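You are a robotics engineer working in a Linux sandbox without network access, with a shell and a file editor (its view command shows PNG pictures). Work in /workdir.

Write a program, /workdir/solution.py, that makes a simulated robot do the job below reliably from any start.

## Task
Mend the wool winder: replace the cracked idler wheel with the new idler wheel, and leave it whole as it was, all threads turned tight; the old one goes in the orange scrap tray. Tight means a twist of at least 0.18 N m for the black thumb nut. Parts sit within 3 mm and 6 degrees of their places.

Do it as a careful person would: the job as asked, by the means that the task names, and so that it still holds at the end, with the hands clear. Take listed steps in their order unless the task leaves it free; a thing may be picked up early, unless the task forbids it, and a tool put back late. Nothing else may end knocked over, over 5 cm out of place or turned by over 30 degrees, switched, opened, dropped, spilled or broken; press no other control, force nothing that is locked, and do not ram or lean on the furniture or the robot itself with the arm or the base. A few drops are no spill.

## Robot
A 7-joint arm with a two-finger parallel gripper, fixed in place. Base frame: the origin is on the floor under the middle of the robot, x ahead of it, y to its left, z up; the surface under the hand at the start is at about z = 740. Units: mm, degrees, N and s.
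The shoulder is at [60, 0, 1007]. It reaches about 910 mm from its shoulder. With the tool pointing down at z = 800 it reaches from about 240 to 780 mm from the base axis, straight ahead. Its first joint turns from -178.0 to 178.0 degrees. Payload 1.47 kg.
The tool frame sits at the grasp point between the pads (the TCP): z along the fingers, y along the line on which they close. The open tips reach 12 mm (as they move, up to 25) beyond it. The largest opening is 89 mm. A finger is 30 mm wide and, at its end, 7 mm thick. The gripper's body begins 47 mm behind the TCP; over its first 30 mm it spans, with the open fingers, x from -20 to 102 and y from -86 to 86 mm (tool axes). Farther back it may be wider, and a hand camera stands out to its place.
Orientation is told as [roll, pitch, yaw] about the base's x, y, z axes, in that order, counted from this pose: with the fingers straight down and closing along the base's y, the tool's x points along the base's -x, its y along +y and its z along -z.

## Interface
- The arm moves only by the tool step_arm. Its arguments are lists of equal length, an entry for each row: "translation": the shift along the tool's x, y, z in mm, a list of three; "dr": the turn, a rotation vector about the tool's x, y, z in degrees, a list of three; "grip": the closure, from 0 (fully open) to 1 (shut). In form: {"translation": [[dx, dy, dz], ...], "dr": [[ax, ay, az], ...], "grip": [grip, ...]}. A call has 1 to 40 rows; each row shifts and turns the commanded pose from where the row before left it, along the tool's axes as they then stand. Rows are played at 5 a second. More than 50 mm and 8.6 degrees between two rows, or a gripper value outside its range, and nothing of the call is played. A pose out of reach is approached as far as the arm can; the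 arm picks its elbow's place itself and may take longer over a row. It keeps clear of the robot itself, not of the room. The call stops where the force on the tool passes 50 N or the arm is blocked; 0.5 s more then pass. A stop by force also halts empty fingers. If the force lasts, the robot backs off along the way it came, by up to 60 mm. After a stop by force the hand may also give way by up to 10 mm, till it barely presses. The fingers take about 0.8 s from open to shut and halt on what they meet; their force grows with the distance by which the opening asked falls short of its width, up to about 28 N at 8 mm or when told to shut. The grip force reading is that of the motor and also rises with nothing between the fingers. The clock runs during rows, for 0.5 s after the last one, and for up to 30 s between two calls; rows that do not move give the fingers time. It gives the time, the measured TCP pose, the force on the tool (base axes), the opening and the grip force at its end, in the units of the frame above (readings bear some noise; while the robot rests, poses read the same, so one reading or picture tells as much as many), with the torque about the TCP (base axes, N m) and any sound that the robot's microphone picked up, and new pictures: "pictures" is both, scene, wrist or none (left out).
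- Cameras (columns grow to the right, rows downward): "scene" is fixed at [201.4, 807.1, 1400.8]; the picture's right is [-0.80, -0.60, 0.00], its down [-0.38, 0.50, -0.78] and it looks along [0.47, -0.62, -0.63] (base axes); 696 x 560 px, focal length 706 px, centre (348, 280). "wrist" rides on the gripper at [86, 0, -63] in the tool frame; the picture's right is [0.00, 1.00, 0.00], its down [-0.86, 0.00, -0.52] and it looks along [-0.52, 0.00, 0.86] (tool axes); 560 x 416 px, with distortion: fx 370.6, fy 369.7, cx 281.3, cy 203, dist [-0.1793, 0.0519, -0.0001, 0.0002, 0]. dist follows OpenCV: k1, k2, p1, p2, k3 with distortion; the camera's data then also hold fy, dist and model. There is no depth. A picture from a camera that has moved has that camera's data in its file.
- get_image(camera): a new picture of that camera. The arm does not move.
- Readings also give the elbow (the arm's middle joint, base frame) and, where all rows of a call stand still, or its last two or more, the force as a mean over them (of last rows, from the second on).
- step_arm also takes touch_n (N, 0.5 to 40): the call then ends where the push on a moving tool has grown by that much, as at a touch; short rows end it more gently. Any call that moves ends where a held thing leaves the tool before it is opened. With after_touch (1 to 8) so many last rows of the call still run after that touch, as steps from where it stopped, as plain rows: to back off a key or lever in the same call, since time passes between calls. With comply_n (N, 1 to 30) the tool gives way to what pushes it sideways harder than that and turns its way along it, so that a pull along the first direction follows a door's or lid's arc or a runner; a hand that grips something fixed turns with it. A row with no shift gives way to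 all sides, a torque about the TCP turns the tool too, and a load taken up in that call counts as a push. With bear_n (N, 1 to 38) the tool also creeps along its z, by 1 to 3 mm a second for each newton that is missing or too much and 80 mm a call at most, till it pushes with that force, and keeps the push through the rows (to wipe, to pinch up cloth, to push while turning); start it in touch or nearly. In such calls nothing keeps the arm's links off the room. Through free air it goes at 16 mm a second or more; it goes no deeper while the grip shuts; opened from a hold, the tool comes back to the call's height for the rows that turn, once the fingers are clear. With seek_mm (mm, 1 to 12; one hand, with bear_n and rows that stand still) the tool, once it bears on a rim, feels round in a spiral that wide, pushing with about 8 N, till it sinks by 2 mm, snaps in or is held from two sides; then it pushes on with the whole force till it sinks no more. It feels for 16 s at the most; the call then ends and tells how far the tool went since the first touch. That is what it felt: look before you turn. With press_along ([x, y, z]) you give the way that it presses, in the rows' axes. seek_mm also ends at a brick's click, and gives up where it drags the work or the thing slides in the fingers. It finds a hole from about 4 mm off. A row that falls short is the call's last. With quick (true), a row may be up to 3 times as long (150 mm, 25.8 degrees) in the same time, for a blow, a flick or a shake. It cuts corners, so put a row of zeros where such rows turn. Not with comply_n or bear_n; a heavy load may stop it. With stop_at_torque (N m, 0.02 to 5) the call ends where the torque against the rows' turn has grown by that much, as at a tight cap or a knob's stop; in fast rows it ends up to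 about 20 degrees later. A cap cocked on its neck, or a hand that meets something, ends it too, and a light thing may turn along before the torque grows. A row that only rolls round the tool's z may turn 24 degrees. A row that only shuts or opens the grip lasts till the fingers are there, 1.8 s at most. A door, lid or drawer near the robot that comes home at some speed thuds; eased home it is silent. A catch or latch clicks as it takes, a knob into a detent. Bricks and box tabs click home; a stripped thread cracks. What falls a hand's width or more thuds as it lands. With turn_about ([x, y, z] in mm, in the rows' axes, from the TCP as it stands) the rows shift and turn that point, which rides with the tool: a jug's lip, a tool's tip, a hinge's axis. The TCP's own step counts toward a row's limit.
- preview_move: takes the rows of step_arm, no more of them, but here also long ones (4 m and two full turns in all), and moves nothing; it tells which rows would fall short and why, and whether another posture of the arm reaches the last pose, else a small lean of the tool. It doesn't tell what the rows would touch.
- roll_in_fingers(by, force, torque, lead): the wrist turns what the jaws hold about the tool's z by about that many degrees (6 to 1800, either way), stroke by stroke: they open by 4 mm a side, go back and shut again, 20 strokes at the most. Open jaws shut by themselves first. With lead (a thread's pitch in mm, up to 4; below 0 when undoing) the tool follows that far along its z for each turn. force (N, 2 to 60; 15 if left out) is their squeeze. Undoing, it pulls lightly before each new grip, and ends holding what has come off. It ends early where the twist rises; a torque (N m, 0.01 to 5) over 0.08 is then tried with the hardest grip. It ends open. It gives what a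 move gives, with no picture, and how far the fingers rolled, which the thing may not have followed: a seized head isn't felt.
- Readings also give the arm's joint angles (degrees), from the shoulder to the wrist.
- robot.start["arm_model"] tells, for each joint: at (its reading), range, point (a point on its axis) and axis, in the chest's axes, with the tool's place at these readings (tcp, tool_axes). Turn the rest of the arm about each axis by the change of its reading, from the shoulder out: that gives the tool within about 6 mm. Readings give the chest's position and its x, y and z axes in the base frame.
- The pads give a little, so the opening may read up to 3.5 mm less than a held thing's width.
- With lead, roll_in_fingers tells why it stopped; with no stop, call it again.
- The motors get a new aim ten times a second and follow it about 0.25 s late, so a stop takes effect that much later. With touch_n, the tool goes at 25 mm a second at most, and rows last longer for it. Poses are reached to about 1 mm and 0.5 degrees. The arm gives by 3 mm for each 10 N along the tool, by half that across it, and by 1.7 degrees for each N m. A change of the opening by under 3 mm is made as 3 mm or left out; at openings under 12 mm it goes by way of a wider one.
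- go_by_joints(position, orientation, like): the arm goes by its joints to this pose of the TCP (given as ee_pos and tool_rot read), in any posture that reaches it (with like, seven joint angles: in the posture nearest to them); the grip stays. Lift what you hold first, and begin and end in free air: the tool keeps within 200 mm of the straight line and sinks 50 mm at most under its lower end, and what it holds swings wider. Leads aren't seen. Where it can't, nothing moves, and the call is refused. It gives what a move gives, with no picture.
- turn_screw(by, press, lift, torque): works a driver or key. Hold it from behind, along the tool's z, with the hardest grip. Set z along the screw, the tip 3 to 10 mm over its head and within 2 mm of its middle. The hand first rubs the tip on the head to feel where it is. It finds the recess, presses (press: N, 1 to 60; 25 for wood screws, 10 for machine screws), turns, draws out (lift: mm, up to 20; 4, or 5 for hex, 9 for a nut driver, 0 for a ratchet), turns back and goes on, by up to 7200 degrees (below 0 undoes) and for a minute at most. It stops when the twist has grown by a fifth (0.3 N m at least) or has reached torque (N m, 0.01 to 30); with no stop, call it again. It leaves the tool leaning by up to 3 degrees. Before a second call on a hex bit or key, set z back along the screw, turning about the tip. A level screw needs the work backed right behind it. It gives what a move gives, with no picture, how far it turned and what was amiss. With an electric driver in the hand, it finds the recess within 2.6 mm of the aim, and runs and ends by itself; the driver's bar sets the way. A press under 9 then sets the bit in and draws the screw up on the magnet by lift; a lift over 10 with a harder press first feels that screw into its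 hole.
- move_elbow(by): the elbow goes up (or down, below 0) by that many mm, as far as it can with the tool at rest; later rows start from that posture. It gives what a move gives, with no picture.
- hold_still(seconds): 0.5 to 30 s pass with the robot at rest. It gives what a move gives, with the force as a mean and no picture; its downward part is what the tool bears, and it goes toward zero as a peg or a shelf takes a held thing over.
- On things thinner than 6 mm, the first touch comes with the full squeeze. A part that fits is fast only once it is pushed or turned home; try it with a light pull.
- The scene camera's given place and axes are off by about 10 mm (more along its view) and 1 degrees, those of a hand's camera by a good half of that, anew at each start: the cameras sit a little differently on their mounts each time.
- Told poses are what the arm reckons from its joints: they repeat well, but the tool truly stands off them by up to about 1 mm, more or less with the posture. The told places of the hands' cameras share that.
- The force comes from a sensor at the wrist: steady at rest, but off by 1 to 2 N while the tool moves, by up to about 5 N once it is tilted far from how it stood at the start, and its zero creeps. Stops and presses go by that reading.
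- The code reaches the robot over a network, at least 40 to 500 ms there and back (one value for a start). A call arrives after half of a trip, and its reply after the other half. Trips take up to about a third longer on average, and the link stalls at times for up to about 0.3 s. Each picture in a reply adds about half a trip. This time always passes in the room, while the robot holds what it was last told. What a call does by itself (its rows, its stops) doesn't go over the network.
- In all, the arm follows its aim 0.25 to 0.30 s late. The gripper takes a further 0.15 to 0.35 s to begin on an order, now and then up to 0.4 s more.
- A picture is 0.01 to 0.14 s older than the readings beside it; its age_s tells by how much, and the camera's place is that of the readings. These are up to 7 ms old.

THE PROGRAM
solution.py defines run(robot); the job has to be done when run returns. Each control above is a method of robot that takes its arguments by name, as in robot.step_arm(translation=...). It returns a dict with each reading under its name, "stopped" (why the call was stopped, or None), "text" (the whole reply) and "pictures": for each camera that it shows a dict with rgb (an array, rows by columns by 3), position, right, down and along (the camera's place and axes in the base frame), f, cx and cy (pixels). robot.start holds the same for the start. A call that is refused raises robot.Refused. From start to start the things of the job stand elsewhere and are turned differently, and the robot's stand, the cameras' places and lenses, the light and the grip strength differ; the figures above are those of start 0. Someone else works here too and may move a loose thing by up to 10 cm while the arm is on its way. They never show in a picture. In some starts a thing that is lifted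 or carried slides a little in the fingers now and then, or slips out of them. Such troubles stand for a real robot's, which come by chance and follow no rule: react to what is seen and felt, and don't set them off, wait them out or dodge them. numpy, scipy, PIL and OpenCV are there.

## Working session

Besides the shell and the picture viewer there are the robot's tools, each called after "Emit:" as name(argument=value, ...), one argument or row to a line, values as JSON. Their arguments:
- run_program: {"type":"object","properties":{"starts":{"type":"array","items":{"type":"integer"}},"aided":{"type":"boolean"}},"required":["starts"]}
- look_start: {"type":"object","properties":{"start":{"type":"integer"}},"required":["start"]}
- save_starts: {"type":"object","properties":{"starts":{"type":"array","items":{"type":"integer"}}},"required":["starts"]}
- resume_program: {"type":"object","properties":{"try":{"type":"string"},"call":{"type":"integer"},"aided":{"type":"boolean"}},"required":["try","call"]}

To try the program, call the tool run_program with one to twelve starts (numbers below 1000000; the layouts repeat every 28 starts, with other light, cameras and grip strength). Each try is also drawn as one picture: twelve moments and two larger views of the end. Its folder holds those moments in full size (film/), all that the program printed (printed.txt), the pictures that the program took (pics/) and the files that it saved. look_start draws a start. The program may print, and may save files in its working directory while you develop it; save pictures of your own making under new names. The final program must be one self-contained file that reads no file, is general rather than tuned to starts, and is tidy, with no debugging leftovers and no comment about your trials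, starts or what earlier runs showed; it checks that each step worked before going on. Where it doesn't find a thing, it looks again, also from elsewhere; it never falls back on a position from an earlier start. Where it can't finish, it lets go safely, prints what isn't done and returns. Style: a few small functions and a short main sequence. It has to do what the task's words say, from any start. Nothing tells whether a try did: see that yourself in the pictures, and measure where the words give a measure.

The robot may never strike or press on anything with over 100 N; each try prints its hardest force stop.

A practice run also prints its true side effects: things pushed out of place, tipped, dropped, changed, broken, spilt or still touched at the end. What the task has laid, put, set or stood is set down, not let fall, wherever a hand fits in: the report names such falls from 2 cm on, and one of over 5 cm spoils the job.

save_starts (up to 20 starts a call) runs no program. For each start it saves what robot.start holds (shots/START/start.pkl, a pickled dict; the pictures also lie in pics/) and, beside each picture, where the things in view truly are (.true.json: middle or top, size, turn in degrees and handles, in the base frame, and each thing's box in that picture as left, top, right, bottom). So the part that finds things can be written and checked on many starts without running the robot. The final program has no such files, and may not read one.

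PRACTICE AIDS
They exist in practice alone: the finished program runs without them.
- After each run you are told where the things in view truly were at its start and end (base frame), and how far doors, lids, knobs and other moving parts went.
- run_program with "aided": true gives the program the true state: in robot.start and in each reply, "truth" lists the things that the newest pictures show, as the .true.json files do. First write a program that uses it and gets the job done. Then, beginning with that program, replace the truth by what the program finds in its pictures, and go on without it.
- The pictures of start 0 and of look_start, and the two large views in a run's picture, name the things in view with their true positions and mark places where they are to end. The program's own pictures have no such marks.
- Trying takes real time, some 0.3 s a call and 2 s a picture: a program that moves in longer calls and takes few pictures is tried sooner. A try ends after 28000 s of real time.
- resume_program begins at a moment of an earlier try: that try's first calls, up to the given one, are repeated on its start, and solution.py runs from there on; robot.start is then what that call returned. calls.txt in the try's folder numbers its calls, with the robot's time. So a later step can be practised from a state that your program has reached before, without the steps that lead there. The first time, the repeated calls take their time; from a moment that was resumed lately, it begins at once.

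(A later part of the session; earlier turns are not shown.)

```bash
cd /workdir && cat src/a_*.py src/b_*.py src/c_*.py
```

```text
"""Mends the wool winder: takes off cone, thumb nut and guard, swaps the idler wheel and builds it up again.

Lengths are in mm, angles in degrees, and poses are 4 x 4 matrices in the base frame.
"""
from contextlib import suppress
from dataclasses import dataclass, replace
from itertools import product

import cv2
import numpy as np
from scipy.ndimage import gaussian_filter1d
from scipy.optimize import least_squares
from scipy.spatial.transform import Rotation

TABLE = 740.0
UP = np.array([0.0, 0.0, 1.0])
FINGERS_DOWN = np.diag([-1.0, 1.0, -1.0, 1.0])
inv, norm = np.linalg.inv, np.linalg.norm


# ------------------------------------------------------------------ poses

def pose(shift=(0, 0, 0), turn=(0, 0, 0)):
    """The pose with this origin and this rotation vector."""
    matrix = np.eye(4)
    matrix[:3, :3] = Rotation.from_rotvec(turn, degrees=True).as_matrix()
    matrix[:3, 3] = shift
    return matrix


def turn_of(matrix):
    return Rotation.from_matrix(matrix[:3, :3]).as_rotvec(degrees=True)


def apply(matrix, points):
    return np.asarray(points, float) @ matrix[:3, :3].T + matrix[:3, 3]


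def raised(matrix, height):
    return pose(height * UP) @ matrix


def between(start, goal, step):
    """The poses that lead straight to a goal, a step and 8 degrees apart at the most."""
    change = inv(start) @ goal
    count = int(max(norm(change[:3, 3]) / step, norm(turn_of(change)) / 8)) + 1
    return [start @ pose(part * change[:3, 3], part * turn_of(change)) for part in np.arange(1, count + 1) / count]


def unit(vector):
    return vector / max(norm(vector), 1e-9)


def wrapped(angle):
    return (angle + 180) % 360 - 180


def bearing(vector):
    return np.degrees(np.arctan2(vector[1], vector[0]))


def swing(start, end):
    """The rotation vector that takes one unit vector to another by the shortest way."""
    axis = np.cross(start, end)
    return unit(axis) * np.degrees(np.arctan2(norm(axis), start @ end))


def grid(centre, reach, step):
    """The table points within reach of a centre."""
    ticks = np.arange(-(reach // step), reach // step + 1) * step
    offsets = np.array([(x, y, 0.0) for x in ticks for y in ticks])
    return offsets[norm(offsets, axis=1) <= reach] + [centre[0], centre[1], TABLE]


# ------------------------------------------------------------------ the things of the job

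def rings(*profile, box=(0, 0), x=0.0, count=48):
    """Points on rings (radius, height), drawn round a rectangle of these half sides that is centred at x."""
    angles = (np.arange(count) + 0.5) * 2 * np.pi / count
    out = np.stack([np.cos(angles), np.sin(angles)], axis=1)
    middle = np.sign(out) * box + [x, 0]
    return np.concatenate([np.c_[middle + radius * out, np.full(count, height)] for radius, height in profile])


def strip(*corners, count=8):
    """Points along the lines from corner to corner."""
    return np.concatenate([np.linspace(a, b, count) for a, b in zip(corners, corners[1:])])


def frame(half_x, half_y, height):
    return strip(*[(half_x * x, half_y * y, height) for x, y in ((1, 1), (-1, 1), (-1, -1), (1, -1), (1, 1))])


def marks(*profile, x=0.0):
    return rings(*profile, x=x, count=12)


@dataclass
class Block:
    """An upright prism with round corners; with a floor it is an open dish."""
    radius: float
    top: float
    centre: tuple = (0, 0)
    box: tuple = (0, 0)
    floor: float = None

    def beside(self, points):
        corner = np.abs(points[..., :2] - self.centre) - self.box
        return norm(np.maximum(corner, 0), axis=-1) + np.minimum(corner.max(axis=-1), 0) - self.radius

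    def distance(self, points):
        side, above = self.beside(points), np.maximum(points[..., 2] - self.top, -points[..., 2])
        solid = np.hypot(np.maximum(side, 0), np.maximum(above, 0)) + np.minimum(np.maximum(side, above), 0)
        return solid if self.floor is None else np.maximum(solid, -side - 5)


class Easel:
    """The leaflet's leaning board and its foot, with a margin all round."""

    @staticmethod
    def distance(points):
        x, y, z = np.moveaxis(points, -1, 0)
        face, back, edge = 0.451 * z - 0.892 * (y + 97), y + 0.226 * z - 97, np.hypot(y - 37, z - 265)
        side = np.where(0.451 * (y + 97) + 0.892 * z > 297, edge, np.maximum(face, back))
        return np.maximum(side, np.abs(x) - 210) - 10


@dataclass(eq=False)
class Thing:
    """Marks (points, colour) serve the search, outlines (points, colour) the exact fit, blocks the planning."""
    name: str
    marks: list
    outlines: list
    blocks: list
    yaws: range = range(1)    # that the search tries
    step: float = 6           # of the search's grid
    least: float = 0.55       # likeness that a find must have


@dataclass(eq=False)
class Part(Thing):
    """A round part with its origin in its foot."""
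    radius: float = 0
    height: float = 0
    width: float = 0      # where it is gripped
    tips: float = 0       # height of the fingertips over its foot
    seat: tuple = ()      # place of its foot on the winder
    post: float = 58      # height of the post that it goes on
    sag: float = 10       # allowed for its sliding down in the fingers


def wheel(name, hub, tyre):
    return Part(name,
                [(marks((9, 14), (14, 14)), hub), (marks((22, 14)), tyre), (marks((17.5, 14)), "edge")],
                [(rings((17.6, 14)), hub), (rings((5.4, 14)), None), (rings((26, 1.5), (26, 12.5)), tyre)],
                [Block(26, 14)], least=0.38, radius=26, height=14, width=52, tips=2.5, seat=(0, 0, 23))


@dataclass(eq=False)
class Toppled(Part):
    """A part that lies on its side, with its origin under the place where it is gripped."""
    part: Part = None
    lie: np.ndarray = None    # the part's own pose in this frame
    axis: float = 0           # height of its axis over the origin


def toppled(part, lie, profile, colour, **sizes):
    """The part in this pose; the profile's rings (radius, height) lie well inside it."""
    outlines = [(apply(lie, points), shade) for points, shade in part.outlines if shade]
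    solid = np.concatenate([points for points, _ in outlines])
    radius, height = norm(solid[:, :2], axis=1).max(), solid[:, 2].max()
    signs = [(apply(lie, marks(*profile)), colour)] + [(marks((radius + gap, 10)), "no " + colour) for gap in (8, 16)]
    return Toppled("toppled " + part.name, signs, outlines, [Block(radius, height)], least=0.65,
                   height=height, width=part.width, part=part, lie=lie, **sizes)


CRANK_X, SPINDLE_X = -74.5, 48.5
WINDER = Thing(
    "wool winder",
    [(np.r_[strip((-30, 47, 21), (115, 47, 21)), strip((-30, -47, 21), (115, -47, 21)),
            strip((115, -35, 21), (115, 35, 21), count=4)], "red"),
     (marks((15, 37), (38, 37), x=CRANK_X), "pale"), (frame(150, 76, 0), "green")],
    [(rings((22.5, 0), (22.5, 20), (21.5, 21), box=(107.2, 33.2)), "red"),
     (rings((48, 23), (48, 36.2), x=CRANK_X), "pale"), (rings((22, 23), (22, 35), x=SPINDLE_X), "plain")],
    [Block(22, 21, box=(108, 34)), Block(48, 37, (CRANK_X, 0)), Block(22, 35, (SPINDLE_X, 0)),
     Block(8, 87, (SPINDLE_X, 0)), Block(4, 58), Block(16, 122, (114, 22)), Block(38, 65, (CRANK_X, 0))],
    yaws=range(0, 360, 15), step=20, least=0.38)
TRAY = Thing(
    "orange scrap tray",
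    [(frame(55, 45, 25), "orange"), (frame(35, 30, 10), "orange"), (frame(85, 75, 10), "green")],
    [(rings((13, 0), (13, 30), box=(51.5, 41.5)), "no green")],
    [Block(13, 30, box=(52, 42), floor=4)], yaws=range(0, 180, 15), step=16)
DISH = Thing(
    "spares dish",
    [(frame(44, 44, 4), "pale"), (frame(68, 68, 0), "green")],
    [(rings((16, 0), (16, 8), box=(39, 39)), "pale")],
    [Block(16, 8, box=(39, 39), floor=4)], yaws=range(0, 90, 15), step=12)
BOARD = np.array([(-210, -97, 0), (210, -97, 0), (210, 37, 265), (-210, 37, 265)], float)
LEAFLET = Thing(
    "leaflet",
    [(strip((-195, -89, 15), (195, -89, 15), count=24), "pale"),
     (strip((-200, -112, 0), (200, -112, 0), count=24), "green"),
     (np.r_[strip((-228, -105, 0), (-228, -90, 15)), strip((228, -105, 0), (228, -90, 15))], "green"),
     (np.concatenate([strip((-190, y, 2 * y + 194), (190, y, 2 * y + 194)) for y in (-80, -50, -20, 10)]), "print"),
     (strip(*BOARD, BOARD[0], count=12), "print")],
    [(BOARD, "paper")], [Easel], yaws=range(0, 360, 10), step=24, least=0.45)
CONE = Part(
    "blue winding cone",
    [(marks((32, 4)), "blue"), (marks((8, 45), (8, 85)), "blue"), (marks((52, 2)), "no blue")],
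    [(rings((41.2, 0), (41.2, 4)), "blue"), (rings((19, 15), (15.5, 86), (13, 89)), "blue")],
    [Block(42, 8), Block(20, 89)],
    radius=42, height=89, width=36, tips=37, seat=(SPINDLE_X, 0, 66), post=87, sag=30)
NUT = Part(
    "black thumb nut",
    [(marks((6, 13), (10, 13)), "black"), (marks((13.5, 13)), "edge"), (marks((24, 7)), "no black")],
    [(rings((13.5, 0), (13.5, 12.5)), "black"), (rings((3, 13)), None)],
    [Block(14, 13)], least=0.45, radius=14, height=13, width=27, tips=2, seat=(0, 0, 46))
GUARD = Part(
    "wheel guard",
    [(marks((12, 8), (22, 8)), "plain"), (marks((28.5, 8)), "edge"), (marks((3.6, 8)), "edge"),
     (marks((14, 8), (20, 8)), "no edge")],
    [(rings((28.2, 7.6)), "plain"), (rings((3.6, 8)), None)],
    [Block(29, 8)], radius=29, height=8, width=58, tips=1.2, seat=(0, 0, 38))
OLD_WHEEL = wheel("cracked idler wheel", "plain", "brown")
NEW_WHEEL = wheel("new idler wheel", "yellow", "black")
PARTS = (NEW_WHEEL, OLD_WHEEL, GUARD, NUT, CONE)
TOPPLED = {NUT: toppled(NUT, pose((6.5, 0, 13.5), (0, -90, 0)), [(11, 2), (11, 11)], "black",
                        radius=12, axis=13.5, tips=9, yaws=range(0, 180, 20)),
           CONE: toppled(CONE, pose((48, 0, 40.5), (0, -107, 0)), [(36, 2), (12, 45), (10, 80)], "blue",
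                         radius=24, axis=26, tips=15, yaws=range(0, 360, 20), step=12)}
WHOLE_WINDER = replace(WINDER, outlines=WINDER.outlines[:2] + [(CONE.outlines[0][0] + CONE.seat, "blue")])


# ------------------------------------------------------------------ pictures

def ramp(value, low, high):
    return np.clip((value - low) / (high - low), 0, 1)


def balanced(rgb):
    """The picture with its colour cast and exposure evened out on the green table top."""
    rgb = rgb.astype(np.float32) / 255
    hue, sat, val = cv2.split(cv2.cvtColor(rgb, cv2.COLOR_RGB2HSV))
    table = (hue > 70) & (hue < 185) & (sat > 0.1) & (val > 0.25)
    if table.mean() < 0.02:
        return rgb
    table &= val >= np.median(val[table])
    return rgb * (np.array([0.56, 0.66, 0.56]) / np.median(rgb[table], axis=0)).astype(np.float32)


def colour_masks(rgb, glare):
    """For each colour name, how well each pixel matches it, from 0 to 1. Glare may cover any colour."""
    hue, sat, val = cv2.split(cv2.cvtColor(cv2.GaussianBlur(rgb, (0, 0), 1.0), cv2.COLOR_RGB2HSV))

    def tint(middle, spread, least):
        return ramp(np.abs(wrapped(hue - middle)), spread + 5, spread - 5) * ramp(sat, 0.7 * least, 1.3 * least)

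    masks = {"green": tint(125, 45, 0.085), "red": tint(-2, 16, 0.25), "orange": tint(26, 14, 0.55),
             "yellow": tint(54, 14, 0.27), "blue": tint(208, 22, 0.2),
             "brown": tint(30, 16, 0.2) * ramp(sat, 0.65, 0.55)}
    masks["plain"] = (1 - masks["green"]) * ramp(sat, 0.32, 0.2)
    masks["pale"] = masks["plain"] * ramp(val, 0.35, 0.55)
    masks["paper"] = (1 - masks["green"]) * ramp(val, 0.15, 0.3)
    masks["black"] = np.maximum(masks["plain"] * ramp(val, 0.7, 0.3), ramp(val, 0.14, 0.08))
    smooth = cv2.GaussianBlur(np.sqrt(rgb), (0, 0), 1.2)
    slope = np.hypot(norm(np.gradient(smooth, axis=0), axis=2), norm(np.gradient(smooth, axis=1), axis=2))
    masks["edge"] = cv2.dilate(ramp(slope, 0.008, 0.025), np.ones((3, 3), np.uint8))
    masks["print"] = masks["paper"] * ramp(cv2.GaussianBlur(masks["edge"], (0, 0), 8), 0.05, 0.3)
    masks.update({"no " + name: 1 - mask for name, mask in masks.items()})
    masks.update({name: np.maximum(masks[name], 0.4 * glare) for name in ("red", "yellow", "blue", "black")})
    return masks


def pixels(image, at):
    """The image's values at these places; zero outside it."""
    at = at.astype(np.float32)
    return cv2.remap(image, at[..., 0], at[..., 1], cv2.INTER_LINEAR)


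class View:
    """A picture and its camera; mount is the camera's true pose within its told one."""

    def __init__(self, picture, mount=np.eye(4)):
        axes = Rotation.from_matrix(np.array([picture[axis] for axis in ("right", "down", "along")]).T)
        self.told, self.mount = pose(picture["position"], axes.as_rotvec(degrees=True)), mount
        self.focus = np.array([picture["f"], picture.get("fy", picture["f"])])
        self.centre = np.array([picture["cx"], picture["cy"]])
        self.bend = picture.get("dist", (0, 0))[:2]
        rgb = balanced(picture["rgb"])
        glare = ramp(picture["rgb"].min(axis=2).astype(np.float32), 170, 230)
        self.tones, self.masks = np.sqrt(rgb), colour_masks(rgb, glare)
        self.shown = np.pad(np.ones(np.subtract(rgb.shape[:2], 6), np.float32), 3)

    def rays(self, points):
        local = apply(inv(self.told @ self.mount), points)
        return np.clip(local[..., :2] / np.maximum(local[..., 2:], 1e-3), -3, 3)

    def project(self, points):
        rays = self.rays(points)
        square = (rays ** 2).sum(axis=-1, keepdims=True)
        return rays * (1 + self.bend[0] * square + self.bend[1] * square ** 2) * self.focus + self.centre

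    def rim(self, points, count=72):
        """Evenly spaced places on a convex solid's silhouette, as weights of its points."""
        rays = self.rays(points).astype(np.float32)
        hull = cv2.convexHull(rays, returnPoints=False)[:, 0]
        hull = np.r_[hull, hull[0]]
        length = np.r_[0, np.cumsum(norm(np.diff(rays[hull], axis=0), axis=1) + 1e-9)]
        place = np.interp(np.linspace(0, length[-1], count, endpoint=False), length, np.arange(len(hull)))
        corner, share = place.astype(int), place[:, None] % 1
        weights = np.eye(len(points))
        return weights[hull[corner]] * (1 - share) + weights[hull[corner + 1]] * share

    def hide(self, points, margin=2):
        """Leaves out what a convex solid covers."""
        outline = self.project(self.rim(points) @ points).round().astype(np.int32)
        cv2.fillPoly(self.shown, [outline], 0)
        cv2.polylines(self.shown, [outline], True, 0, 2 * margin)

    def count(self, points, colour):
        """For each row of points, the shares that show this colour and that are seen at all."""
        at = self.project(points)
        shown = pixels(self.shown, at)
        return (pixels(self.masks[colour], at) * shown).mean(axis=-1), shown.mean(axis=-1)

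    def edges(self, points, colour, reach):
        """Looks for a solid's edge within reach of its silhouette."""
        rim = self.rim(points) @ points
        at = self.project(rim)
        along = np.roll(at, -1, axis=0) - np.roll(at, 1, axis=0)
        normals = along[:, ::-1] * [1, -1] / np.maximum(norm(along, axis=1, keepdims=True), 1e-9)
        normals *= np.sign(((at - at.mean(axis=0)) * normals).sum())
        scale = self.focus[0] / norm(rim - self.told[:3, 3], axis=1).mean()
        reach = max(round(scale * min(reach, 0.3 * np.ptp(rim, axis=0).max())), 2)
        steps = np.arange(-reach - 3, reach + 3.1, 0.25)
        lines = at[:, None] + steps[:, None] * normals[:, None]
        shown = pixels(self.shown, lines[:, 12:-12])
        slope = 4 * norm(gaussian_filter1d(pixels(self.tones, lines), 3, axis=1, order=1), axis=2)[:, 12:-12] * shown
        due = shown[:, 4 * reach] > 0.5
        if colour:
            match = pixels(self.masks[colour], lines)
            slope *= match[:, :-24] * (1 - 0.7 * match[:, 24:])
            due &= match[:, 4 * reach:4 * reach + 25].min(axis=1) < 0.7
        best = slope.argmax(axis=1)
        found = (slope.max(axis=1) > 0.006) & (best > 0) & (best < 8 * reach) & (shown[:, 4 * reach] > 0.5)
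        edge = at + steps[best + 12, None] * normals
        return Sighting(self, rim[found], normals[found], edge[found], reach, due[found], due.sum())


@dataclass
class Sighting:
    """Points of a silhouette and the edges found for them; due are those that colour sets off from their ground."""
    view: View
    rim: np.ndarray
    normals: np.ndarray
    edge: np.ndarray
    reach: int
    due: np.ndarray
    all_due: int

    def misses(self, move):
        return ((self.view.project(apply(move, self.rim)) - self.edge) * self.normals).sum(axis=1)


def share(views, points, colour):
    """For each row of points, the share that shows this colour; what is barely seen gets a low one."""
    matching, seen = np.sum([view.count(points, colour) for view in views], axis=0)
    return (matching + 0.05) / (seen + 0.2)


def likeness(views, thing, centres, yaw):
    """How much it looks as if the thing stood at each of these centres, from 0 to 1."""
    shares = [share(views, centres[:, None] + apply(pose(turn=yaw * UP), points), colour)
              for points, colour in thing.marks]
    return np.prod(shares, axis=0) ** (1 / len(shares))


def resembles(views, thing, place):
    return likeness(views, thing, place[None, :3, 3], bearing(place[:, 0]))[0]


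def search(views, thing, centres):
    """The thing's likeliest poses near these centres, the best first."""
    def best_of(spots, yaws):
        scores = np.array([likeness(views, thing, spots, yaw) for yaw in yaws])
        return scores.max(axis=0), np.array(yaws)[scores.argmax(axis=0)]

    def refined(centre, yaw):
        for shrink in (3, 9):
            spots = grid(centre, 3.7 * thing.step / shrink, thing.step / shrink) + (centre[2] - TABLE) * UP
            near = yaw + np.arange(-3, 4) * thing.yaws.step / shrink
            scores, yaws = best_of(spots, near if len(thing.yaws) > 1 else [0])
            centre, yaw = spots[scores.argmax()], yaws[scores.argmax()]
        return pose(centre, yaw * UP), scores.max()

    rough, headings = best_of(centres, thing.yaws)
    finds = []
    while rough.max() > 0 and len(finds) < 12:
        top = rough.argmax()
        finds.append(refined(centres[top], headings[top]))
        rough[norm(centres - centres[top], axis=1) < 1.5 * thing.step] = 0
    return [place for place, _ in sorted(finds, key=lambda find: -find[1])]


def fit(views, thing, guess, spread, reach, mount_spread=(0,) * 6):
    """Fits the thing's outlines to the edges in the views; gives its pose and the share of its outlines that fits.

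    spread tells how far it may lie from the guess, along and about the guess's axes. With mount_spread
    the camera's mount is fitted too, and left in the views.
    """
    spreads = np.r_[spread, mount_spread]
    free, mount = np.flatnonzero(spreads), views[0].mount

    def placed(values):
        change = np.zeros(12)
        change[free] = values * spreads[free]
        for view in views if any(mount_spread) else []:
            view.mount = mount @ pose(change[6:9], change[9:])
        return guess @ pose(change[:3], change[3:6])

    def misses(values):
        move = placed(values) @ inv(current)
        gaps = np.concatenate([4 * sighting.misses(move) / sighting.reach for sighting in sightings])
        return np.r_[np.sign(gaps) * np.sqrt(np.log1p(gaps ** 2)), values]

    values = np.zeros(len(free))
    for band in np.geomspace(reach, 0.9, 3 if reach < 6 else 5):
        current = placed(values)
        sightings = [view.edges(apply(current, points), colour, band)
                     for points, colour in thing.outlines for view in views]
        values = least_squares(misses, values, max_nfev=12).x
    place = placed(values)
    fitting = [np.abs(sighting.misses(place @ inv(current))) < 1.3 for sighting in sightings]
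    tally = np.array([(good.sum(), sighting.all_due + (good & ~sighting.due).sum())
                      for good, sighting in zip(fitting, sightings)]).reshape(len(thing.outlines), -1, 2).sum(axis=1)
    good, due = tally.T
    return place, np.prod(((good + 2) / (due + 4)) ** (due / max(due.sum(), 1))) * min(due.sum() / 40, 1)
```

```bash
cd /workdir && cat src/d_*.py src/e_*.py
```

```text
# ------------------------------------------------------------------ the arm

SHOULDER = np.array([60.0, 0.0, 1007.0])
UPPER_ARM, FOREARM, STRETCH = 297.7, 351.1, 640.0
WRIST_BACK, WRIST_IN = 247.0, 76.0
ELBOW_RADIUS, LIMB_RADIUS = 85.0, 47.0
WIDEST = 89.0         # opening of the fingers
CRUISE = 1065.0       # height at which the hand is clear of everything


class Mishap(Exception):
    """A step has not worked."""


def lattice(low, high):
    return np.array(list(product(*[np.linspace(a, b, int(abs(b - a) // 20) + 2) for a, b in zip(low, high)])))


def tip_reach(opening):
    """How far the fingertips reach beyond the TCP."""
    return np.interp(opening, [0, 18, 36, 52.8, 70.8, 88.8], [24.6, 25.3, 24.8, 22.5, 18.6, 12.3])


def fingers(opening):
    """Pads, their backs and their knuckles as solids in the tool frame."""
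    pad, tip = opening / 2, tip_reach(opening)
    return [lattice((-15, side * (pad + inner), tip - low), (15, side * (pad + outer), tip - high))
            for side in (1, -1) for inner, outer, low, high in ((0, 7, 0, 42), (7, 14, 14, 50), (7, 30, 36, 70))]


def hand(opening):
    return np.concatenate(fingers(opening) + [
        lattice((-12, -opening / 2 - 42, -90), (12, opening / 2 + 42, -47)),
        lattice((-25, -50, -150), (25, 50, -47)), lattice((40, -15, -110), (104, 15, -55)),
        lattice((-57, -20, -125), (-40, 20, -80))])


def limbs(tool):
    """The elbow, kept up, and the middle line of forearm and wrist. The elbow dips as the tool leans sideways."""
    flange = tool[:3, 3] - WRIST_BACK * tool[:3, 2]
    across = unit(np.cross(UP, flange - SHOULDER))
    wrist = flange - WRIST_IN * unit(np.cross(tool[:3, 2], across))
    span, along = norm(wrist - SHOULDER), unit(wrist - SHOULDER)
    part = (span ** 2 + UPPER_ARM ** 2 - FOREARM ** 2) / (2 * span)
    elbow = SHOULDER + part * along + np.sqrt(max(UPPER_ARM ** 2 - part ** 2, 0)) * np.cross(along, across)
    elbow[2] -= 30 * abs(tool[:3, 2] @ across)
    crook = elbow + 0.33 * (wrist - elbow) + 0.15 * np.cross(wrist - elbow, across)
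    return np.r_[[elbow], strip(crook, wrist, flange, tool[:3, 3] - 150 * tool[:3, 2], count=16)]


def lean_needed(point):
    """How far the fingers must lean away from the shoulder to get to a point."""
    offset, link = point - SHOULDER, np.hypot(WRIST_BACK, WRIST_IN)
    cosine = (offset @ offset + link ** 2 - STRETCH ** 2) / (2 * norm(offset) * link)
    return np.degrees(np.arctan2(norm(offset[:2]), -offset[2]) - np.arccos(np.clip(cosine, -1, 1))
                      - np.arctan2(WRIST_IN, WRIST_BACK))


def coordinates(tool):
    """A tool pose as place, sideways lean, inward lean and spin; the spin is about the last joint's angle."""
    local = pose(turn=-bearing(tool[:3, 3] - SHOULDER) * UP) @ tool
    lean = swing(-UP, local[:3, 2])
    return np.r_[tool[:3, 3], lean[:2], -bearing((pose(turn=-lean) @ local)[:3, 0])]


def tool_at(place):
    """The tool pose with these coordinates, leaning further where the arm would not reach it otherwise."""
    lean = (place[3], min(place[4], -lean_needed(place[:3])), 0)
    return (pose(place[:3], bearing(place[:3] - SHOULDER) * UP) @ pose(turn=lean)
            @ pose(turn=(180 - place[5]) * UP) @ FINGERS_DOWN)


def reachable(tool):
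    place = coordinates(tool)
    return lean_needed(place[:3]) <= -place[4] and abs(place[5]) < 160 and norm((place[:3] - SHOULDER)[:2]) > 250


def leg(start, goal):
    rows = int(np.ceil(max(norm((goal - start)[:3]) / 25, norm((goal - start)[3:]) / 6)))
    return [tool_at(place) for place in np.linspace(start, goal, rows + 1)[1:]]


def route(start, goal, height, bulge=0):
    """Tool poses that lead to a height and across by a bend, and those that lead down from there."""
    lifted, over = start.copy(), goal.copy()
    lifted[2] = over[2] = height
    bend = (lifted + over) / 2
    bend[:3] += bulge * np.cross(UP, (goal - start)[:3]) / max(norm((goal - start)[:2]), 60)
    return leg(start, lifted) + leg(lifted, bend) + leg(bend, over), leg(over, goal) + [tool_at(goal)]


class Arm:
    """Moves the robot and keeps its newest readings."""

    def __init__(self, robot):
        self.robot, self.grip = robot, 0.0
        self.mount, self.droop = np.eye(4), 0.0    # how camera and tool truly stand off their told poses
        self.note(robot.start)

    def note(self, reply, aim=None):
        """Takes in a reply. Rows count from the commanded pose, so that is kept beside the measured one."""
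        self.reading, self.opening = reply, reply["opening"]
        self.tool = pose(reply["ee_pos"] - self.droop * UP)
        self.tool[:3, :3] = Rotation.from_euler("xyz", reply["tool_rot"], degrees=True).as_matrix()
        self.aim = self.tool = self.tool @ FINGERS_DOWN
        if aim is not None and not reply["stopped"]:
            lag = inv(aim) @ self.tool
            if norm(lag[:3, 3]) < 2 and norm(turn_of(lag)) < 1.5:
                self.aim = aim @ pose(0.3 * lag[:3, 3], 0.3 * turn_of(lag))
        return reply["stopped"]

    def place(self):
        place, joint = coordinates(self.aim), self.reading["joint angles"][6]
        return np.r_[place[:5], joint + wrapped(place[5] - joint)]

    def follow(self, poses, step=40, **options):
        """Goes straight from pose to pose, in rows no longer than a step; gives the reason if it was stopped."""
        poses = [row for a, b in zip([self.aim] + poses, poses) for row in between(a, b, step)]
        while poses:
            rows = [inv(a) @ b for a, b in zip([self.aim] + poses, poses[:40])]
            reply = self.robot.step_arm(translation=[row[:3, 3].tolist() for row in rows],
                                        dr=[turn_of(row).tolist() for row in rows],
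                                        grip=[self.grip] * len(rows), **options)
            if self.note(reply, poses[len(rows) - 1]):
                return reply["stopped"]
            poses = poses[40:]
        return None

    def slide(self, goal, step=20, **options):
        return self.follow([goal, goal], step, **options)

    def cruise(self, point, spin):
        """Goes high over a point, with the fingers down."""
        across, down = route(self.place(), np.r_[point[:2], CRUISE, 0, 0, spin], CRUISE)
        return self.follow(across + down)

    def unfold(self, point):
        """Goes high over a point, into the posture whose elbow stays up over the leaflet."""
        place = np.r_[point[:2], 1140, 0, 0, np.copysign(135, self.place()[5])]
        angles = Rotation.from_matrix((tool_at(place) @ FINGERS_DOWN)[:3, :3]).as_euler("xyz", degrees=True)
        self.slide(raised(self.aim, place[2] - self.aim[2, 3]))
        with suppress(self.robot.Refused):
            self.note(self.robot.go_by_joints(position=place[:3].tolist(), orientation=angles.tolist(),
                                              like=[bearing(point - SHOULDER), 20, 0, 60, 0, 90, place[5]]))

    def open_to(self, width):
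        if abs(width - self.opening) > 1.5:
            self.grip = float(np.clip(1 - width / WIDEST, 0, 1))
            self.follow([self.aim])
            self.follow([self.aim] * 2)

    def view(self, camera="wrist"):
        picture = self.robot.get_image(camera=camera)["pictures"][camera]
        if camera == "scene":
            return View(picture)
        view = View(picture, self.mount)
        for solid in fingers(self.opening):
            view.hide(apply(self.tool, solid), margin=4)
        return view


# ------------------------------------------------------------------ the work bench

MARGIN = 12.0         # kept round hand and load
LIMB_MARGIN = 30.0    # kept round the arm
TILTS = (0, 20, 30, 40, 48)


def grasp(part, tilt=0):
    """The tool's pose in a part's frame, with the pads' lowest corner just over the part's foot."""
    corner = pose((15 * max(0, 1 - tilt / 30), 0, part.tips), (0, tilt, 0)) @ FINGERS_DOWN
    return corner @ pose((15, 0, -tip_reach(part.width)))


class Bench:
    """Knows where things are and what the hand holds, and finds the hand's way among them."""

    def __init__(self, arm):
        self.arm, self.places, self.table = arm, {}, None
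        self.held, self.hold = None, None
        self.snags = []    # tool poses that the fingers could not get to

    def seat(self, part):
        return self.places[WINDER] @ pose(part.seat)

    def seated(self, part):
        """Whether the part is on its post."""
        if part not in self.places:
            return False
        offset = self.places[part][:3, 3] - self.seat(part)[:3, 3]
        return norm(offset[:2]) < 5 and abs(offset[2]) < 16

    def settle(self, thing, place):
        riders = [part for part in PARTS if self.seated(part)] if thing is WINDER else []
        self.places[thing] = place
        self.places.update({part: self.seat(part) for part in riders})

    def load(self):
        """What the hand holds, as solids in the tool frame."""
        return [apply(inv(self.hold), rings((block.radius, -self.held.sag), (block.radius, block.top), count=16))
                for block in (self.held.blocks if self.held else [])]

    def overhang(self):
        """How far fingers or load reach below the TCP."""
        return self.hold[2, 3] if self.held else 25

    def blocks(self, points, ignore):
        return [(block, apply(inv(place), points), place[2, 3])
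                for thing, place in self.places.items() if thing not in ignore for block in thing.blocks]

    def gaps(self, points, ignore=()):
        distances = [block.distance(local) for block, local, _ in self.blocks(points, ignore)]
        return np.min([np.full(points.shape[:-1], np.inf), *distances], axis=0)

    def ground(self, points, part):
        """The heights at which a part would stand at these points."""
        return np.max([np.where(block.beside(local) < 0, foot + (block.floor or block.top), TABLE)
                       for block, local, foot in self.blocks(points, (part, LEAFLET)) if block.top < 40], axis=0)

    def headroom(self, tools, ignore=()):
        """For each tool pose, how far the arm stays from everything."""
        gaps = self.gaps(np.array([limbs(tool) for tool in tools]), ignore)
        return np.minimum(gaps[:, 0] - ELBOW_RADIUS, gaps.min(axis=1) - LIMB_RADIUS)

    def crowding(self, tools, opening, ignore=()):
        """A penalty for each tool pose in which hand, load or arm come near something."""
        solid = np.concatenate([hand(opening), *self.load()])
        gaps = self.gaps(np.array([apply(tool, solid) for tool in tools]), ignore).min(axis=1)
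        return np.maximum(MARGIN - gaps, LIMB_MARGIN - self.headroom(tools, ignore)).clip(0) ** 2

    def freest(self, place, holds, opening, ignore=(), step=15):
        """Of these holds, turned by steps about a place's axis, the freest: its penalty, tool pose and hold."""
        options, spin = [], self.arm.place()[5]
        for (rank, hold), yaw in product(enumerate(holds), range(0, 360, step)):
            tool = place @ pose(turn=yaw * UP) @ hold
            approach = [tool @ pose((0, 0, -back)) for back in (0, 30, 65)]
            if reachable(tool) and reachable(approach[1]) and self.headroom([tool], ignore)[0] > -6:
                cost = self.crowding(approach, opening, ignore).sum() + (30 + 12 * rank if rank else 0)
                cost += sum(500 * (tool.T @ snag)[1, 1] ** 2 for snag in self.snags if norm((tool - snag)[:, 3]) < 20)
                options.append((cost + abs(coordinates(tool)[5] - spin) / 30, tool, hold))
        if not options:
            raise Mishap("that place is out of reach")
        return min(options, key=lambda option: option[0])

    def travel(self, goal):
        """Takes the hand to a pose by a free way; a load is carried low, and the way down is felt."""
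        start, end = self.arm.place(), coordinates(goal)
        clearance = 15 + self.held.sag if self.held else np.clip(norm((end - start)[:2]), 25, 135)
        lowest = max(start[2], end[2], TABLE + clearance + self.overhang())
        best, least = None, np.inf
        for effort, rise, bulge in sorted(((rise + abs(bulge) / 2) / 4, rise, bulge)
                                          for rise in (0, 25, 50, 80, 120, 180, 250)
                                          for bulge in (0, 50, -50, 100, -100)):
            if effort >= least:
                break
            across, down = route(start, end, lowest + rise, bulge)
            cost = effort + self.crowding(across + down, self.arm.opening).sum()
            if cost < least:
                best, least = (across, down), cost
        for poses, options in zip(best, ({}, {"touch_n": 8})):
            for first in range(0, len(poses), 15):
                self.raise_elbow()
                self.check(self.arm.follow(poses[first:first + 15], **options))
        if norm(self.arm.tool[:3, 3] - goal[:3, 3]) > 8:
            raise Mishap("the arm fell short")

    def raise_elbow(self):
        """Keeps the forearm high where it passes over the leaflet."""
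        line = limbs(self.arm.tool)
        sag = line[0, 2] - self.arm.reading["elbow"][2]
        if sag > 8 and LEAFLET in self.places and \
                Easel.distance(apply(inv(self.places[LEAFLET]), line[:17])).min() < 190:
            self.arm.note(self.arm.robot.move_elbow(by=float(sag)))

    def check(self, stop):
        """Raises a mishap if the load is gone or a move was stopped."""
        if self.held and self.arm.opening < self.held.width - 8:
            self.held = None
            raise Mishap("it has slipped out of the fingers")
        if stop:
            raise Mishap(stop)


# ------------------------------------------------------------------ looking

MOUNT_SPREAD = (5, 5, 7, 0.5, 0.5, 0.35)


def look(bench, camera="wrist"):
    """A new view, without the pictures on the leaflet and what the hand holds."""
    view = bench.arm.view(camera)
    if LEAFLET in bench.places:
        view.hide(apply(bench.places[LEAFLET], BOARD))
    for solid in bench.load():
        view.hide(apply(bench.arm.tool, solid), margin=6)
    return view


def look_round(bench, centre):
    """Four views from high over a point, each facing another way."""
    arm, views, span = bench.arm, [], norm((centre - SHOULDER)[:2])
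    centre = SHOULDER + (centre - SHOULDER) * np.clip(span, 380, 740) / span
    for spin in sorted((-135, -45, 45, 135), reverse=bool(arm.place()[5] > 0)):
        aside = apply(pose(turn=(bearing(centre - SHOULDER) - spin) * UP), (30, 0, 0))
        bench.check(arm.cruise(centre + aside, spin))
        views.append(look(bench))
    return views


def look_closely(bench):
    """Up to three views of the winder from just over its cone."""
    views = []
    for yaw in (-50, 50, 0):
        goal = bench.places[WINDER] @ pose((-20, 0, 190), yaw * UP) @ FINGERS_DOWN
        if bench.crowding([goal], bench.arm.opening)[0] < 25 and abs(coordinates(goal)[5]) < 160:
            bench.travel(goal)
            views.append(look(bench))
    return views


def calibrate(bench, views, guess, reach):
    """Fits the pose of the whole winder together with how the hand's camera really sits."""
    winder, fitting = fit(views, WHOLE_WINDER, guess, (10, 10, 0, 0, 0, 5), reach, MOUNT_SPREAD)
    if fitting < 0.4:
        raise Mishap("the views of it do not agree")
    bench.places[WINDER], bench.arm.mount = winder, views[0].mount
    bench.places.update({part: bench.seat(part) for part in (OLD_WHEEL, GUARD, NUT, CONE)})


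def standing_room(bench, views, thing, near, reach):
    """The points within reach where the thing could stand; a part may also be on dish, tray or winder."""
    centres = grid(near, reach, thing.step)
    if isinstance(thing, Part):
        centres[:, 2] = bench.ground(centres, thing)
        round_it, body = (centres[:, None] + marks(ring) for ring in ((thing.radius + 12, 0), (thing.radius - 4, 5)))
        possible = (centres[:, 2] > TABLE) | (share(views, round_it, "green") > 0.35)
        possible &= bench.gaps(body, ignore=(thing, WINDER) if thing in PARTS else ()).min(axis=1) > 0
    else:
        possible = bench.gaps(centres + 5 * UP, ignore=(thing, TRAY, DISH, *PARTS)) > 0
    return centres[possible] if possible.any() else centres[:1]


def candidates(bench, views, thing, near, reach):
    """The thing's likeliest poses within reach. For a part, the other loose parts are left out of the views."""
    for view, other in product(views if isinstance(thing, Part) else [], PARTS):
        if other is not thing and other in bench.places and not bench.seated(other):
            view.hide(apply(bench.places[other], rings((other.width / 2, 0), (other.width / 2, other.height))))
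    return search(views, thing, standing_room(bench, views, thing, near, reach))


def spot(bench, views, thing, near, reach, least_fit=0.42):
    """Notes the thing's pose if the views show it within reach of a point; tells whether they do."""
    shape = WHOLE_WINDER if thing is WINDER and bench.seated(CONE) else thing
    spread = (10, 10, 0, 0, 0, 6 * (len(thing.yaws) > 1))
    guesses = [bench.places[thing]] if thing in bench.places else []
    if thing in PARTS:
        guesses.append(bench.seat(thing))
    fits = [fit(views, shape, guess, spread, 4) for guess in guesses]
    if max([fitting for _, fitting in fits], default=0) < 0.6:
        best, *others = candidates(bench, views, thing, near, reach)[:6]
        fits += [fit(views, shape, best, spread, band) for band in (4, 14)]
        fits += [found for found in (fit(views, shape, guess, spread, 4) for guess in others) if found[1] > 0.65]
    for place, fitting in sorted(fits, key=lambda found: -found[1]):
        if fitting > least_fit and resembles(views, thing, place) > thing.least:
            bench.settle(thing, place)
            return True
    return False


def likely_places(bench, thing):
    """Where the thing was last, where the fixed camera has it, and beyond both ends of the winder."""
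    yield bench.places.get(thing, bench.arm.tool)[:3, 3]
    winder = bench.places[WINDER]
    yield candidates(bench, [look(bench, "scene")], thing, winder[:3, 3], 480)[0][:3, 3]
    yield from apply(winder, [(180, 0, 0), (-180, 0, 0)])


def find(bench, thing):
    """Looks for a thing from above, at one place after another. It may have toppled."""
    for centre in likely_places(bench, thing):
        views = look_round(bench, centre)
        if DISH not in bench.places:
            spot(bench, views, DISH, centre, 450)
        if thing in TOPPLED and (spot(bench, views, thing, centre, 450, least_fit=0.6)
                                 or spot(bench, views, TOPPLED[thing], centre, 300)):
            return
        if spot(bench, views, thing, centre, 450):
            return
    raise Mishap(f"the {thing.name} is nowhere to be seen")


def locate(bench, thing, viewpoint):
    """Looks at a thing from near by, and follows it up if it is not where it was."""
    if thing not in bench.places:
        find(bench, thing)
    for _ in range(4):
        known = bench.places[thing][:3, 3]
        bench.travel(viewpoint())
        if not spot(bench, [look(bench)], thing, known, 60 if thing is WINDER else 150):
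            find(bench, thing)
        if norm(bench.places[thing][:3, 3] - known) < 15:
            return
    raise Mishap(f"the {thing.name} does not stay in its place")


def locate_winder(bench):
    locate(bench, WINDER, lambda: bench.places[WINDER] @ pose((-45, 0, 100 + bench.overhang())) @ FINGERS_DOWN)


def survey(bench, _):
    """Finds the winder, the leaflet, the loose things and the free table."""
    hint = search([look(bench, "scene")], WINDER, grid(SHOULDER, 900, WINDER.step))[0][:3, 3]
    bench.arm.unfold(hint)
    for _ in range(2):
        views, centre = look_round(bench, hint), hint
        winder = search(views, WINDER, grid(centre, 400, WINDER.step))[0]
        hint = winder[:3, 3]
        if norm(hint - centre) < 120:
            break
    if resembles(views, WINDER, winder) < 0.5:
        raise Mishap("it is nowhere to be seen")
    calibrate(bench, views, winder, 14)
    if spot(bench, views, LEAFLET, hint, 450):
        for view in views:
            view.hide(apply(bench.places[LEAFLET], BOARD))
    calibrate(bench, views + look_closely(bench), bench.places[WINDER], 4)
    for thing in (TRAY, DISH, NEW_WHEEL):
        spot(bench, views, thing, hint, 450)
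    spots = np.array([point for point in grid(hint, 400, 15) if lean_needed(point + 90 * UP) < -1])
    bench.table = spots[share(views, spots[:, None] + marks((25, 0), (50, 0)), "green") > 0.7]
    for thing in (TRAY, NEW_WHEEL):
        if thing not in bench.places:
            find(bench, thing)
```

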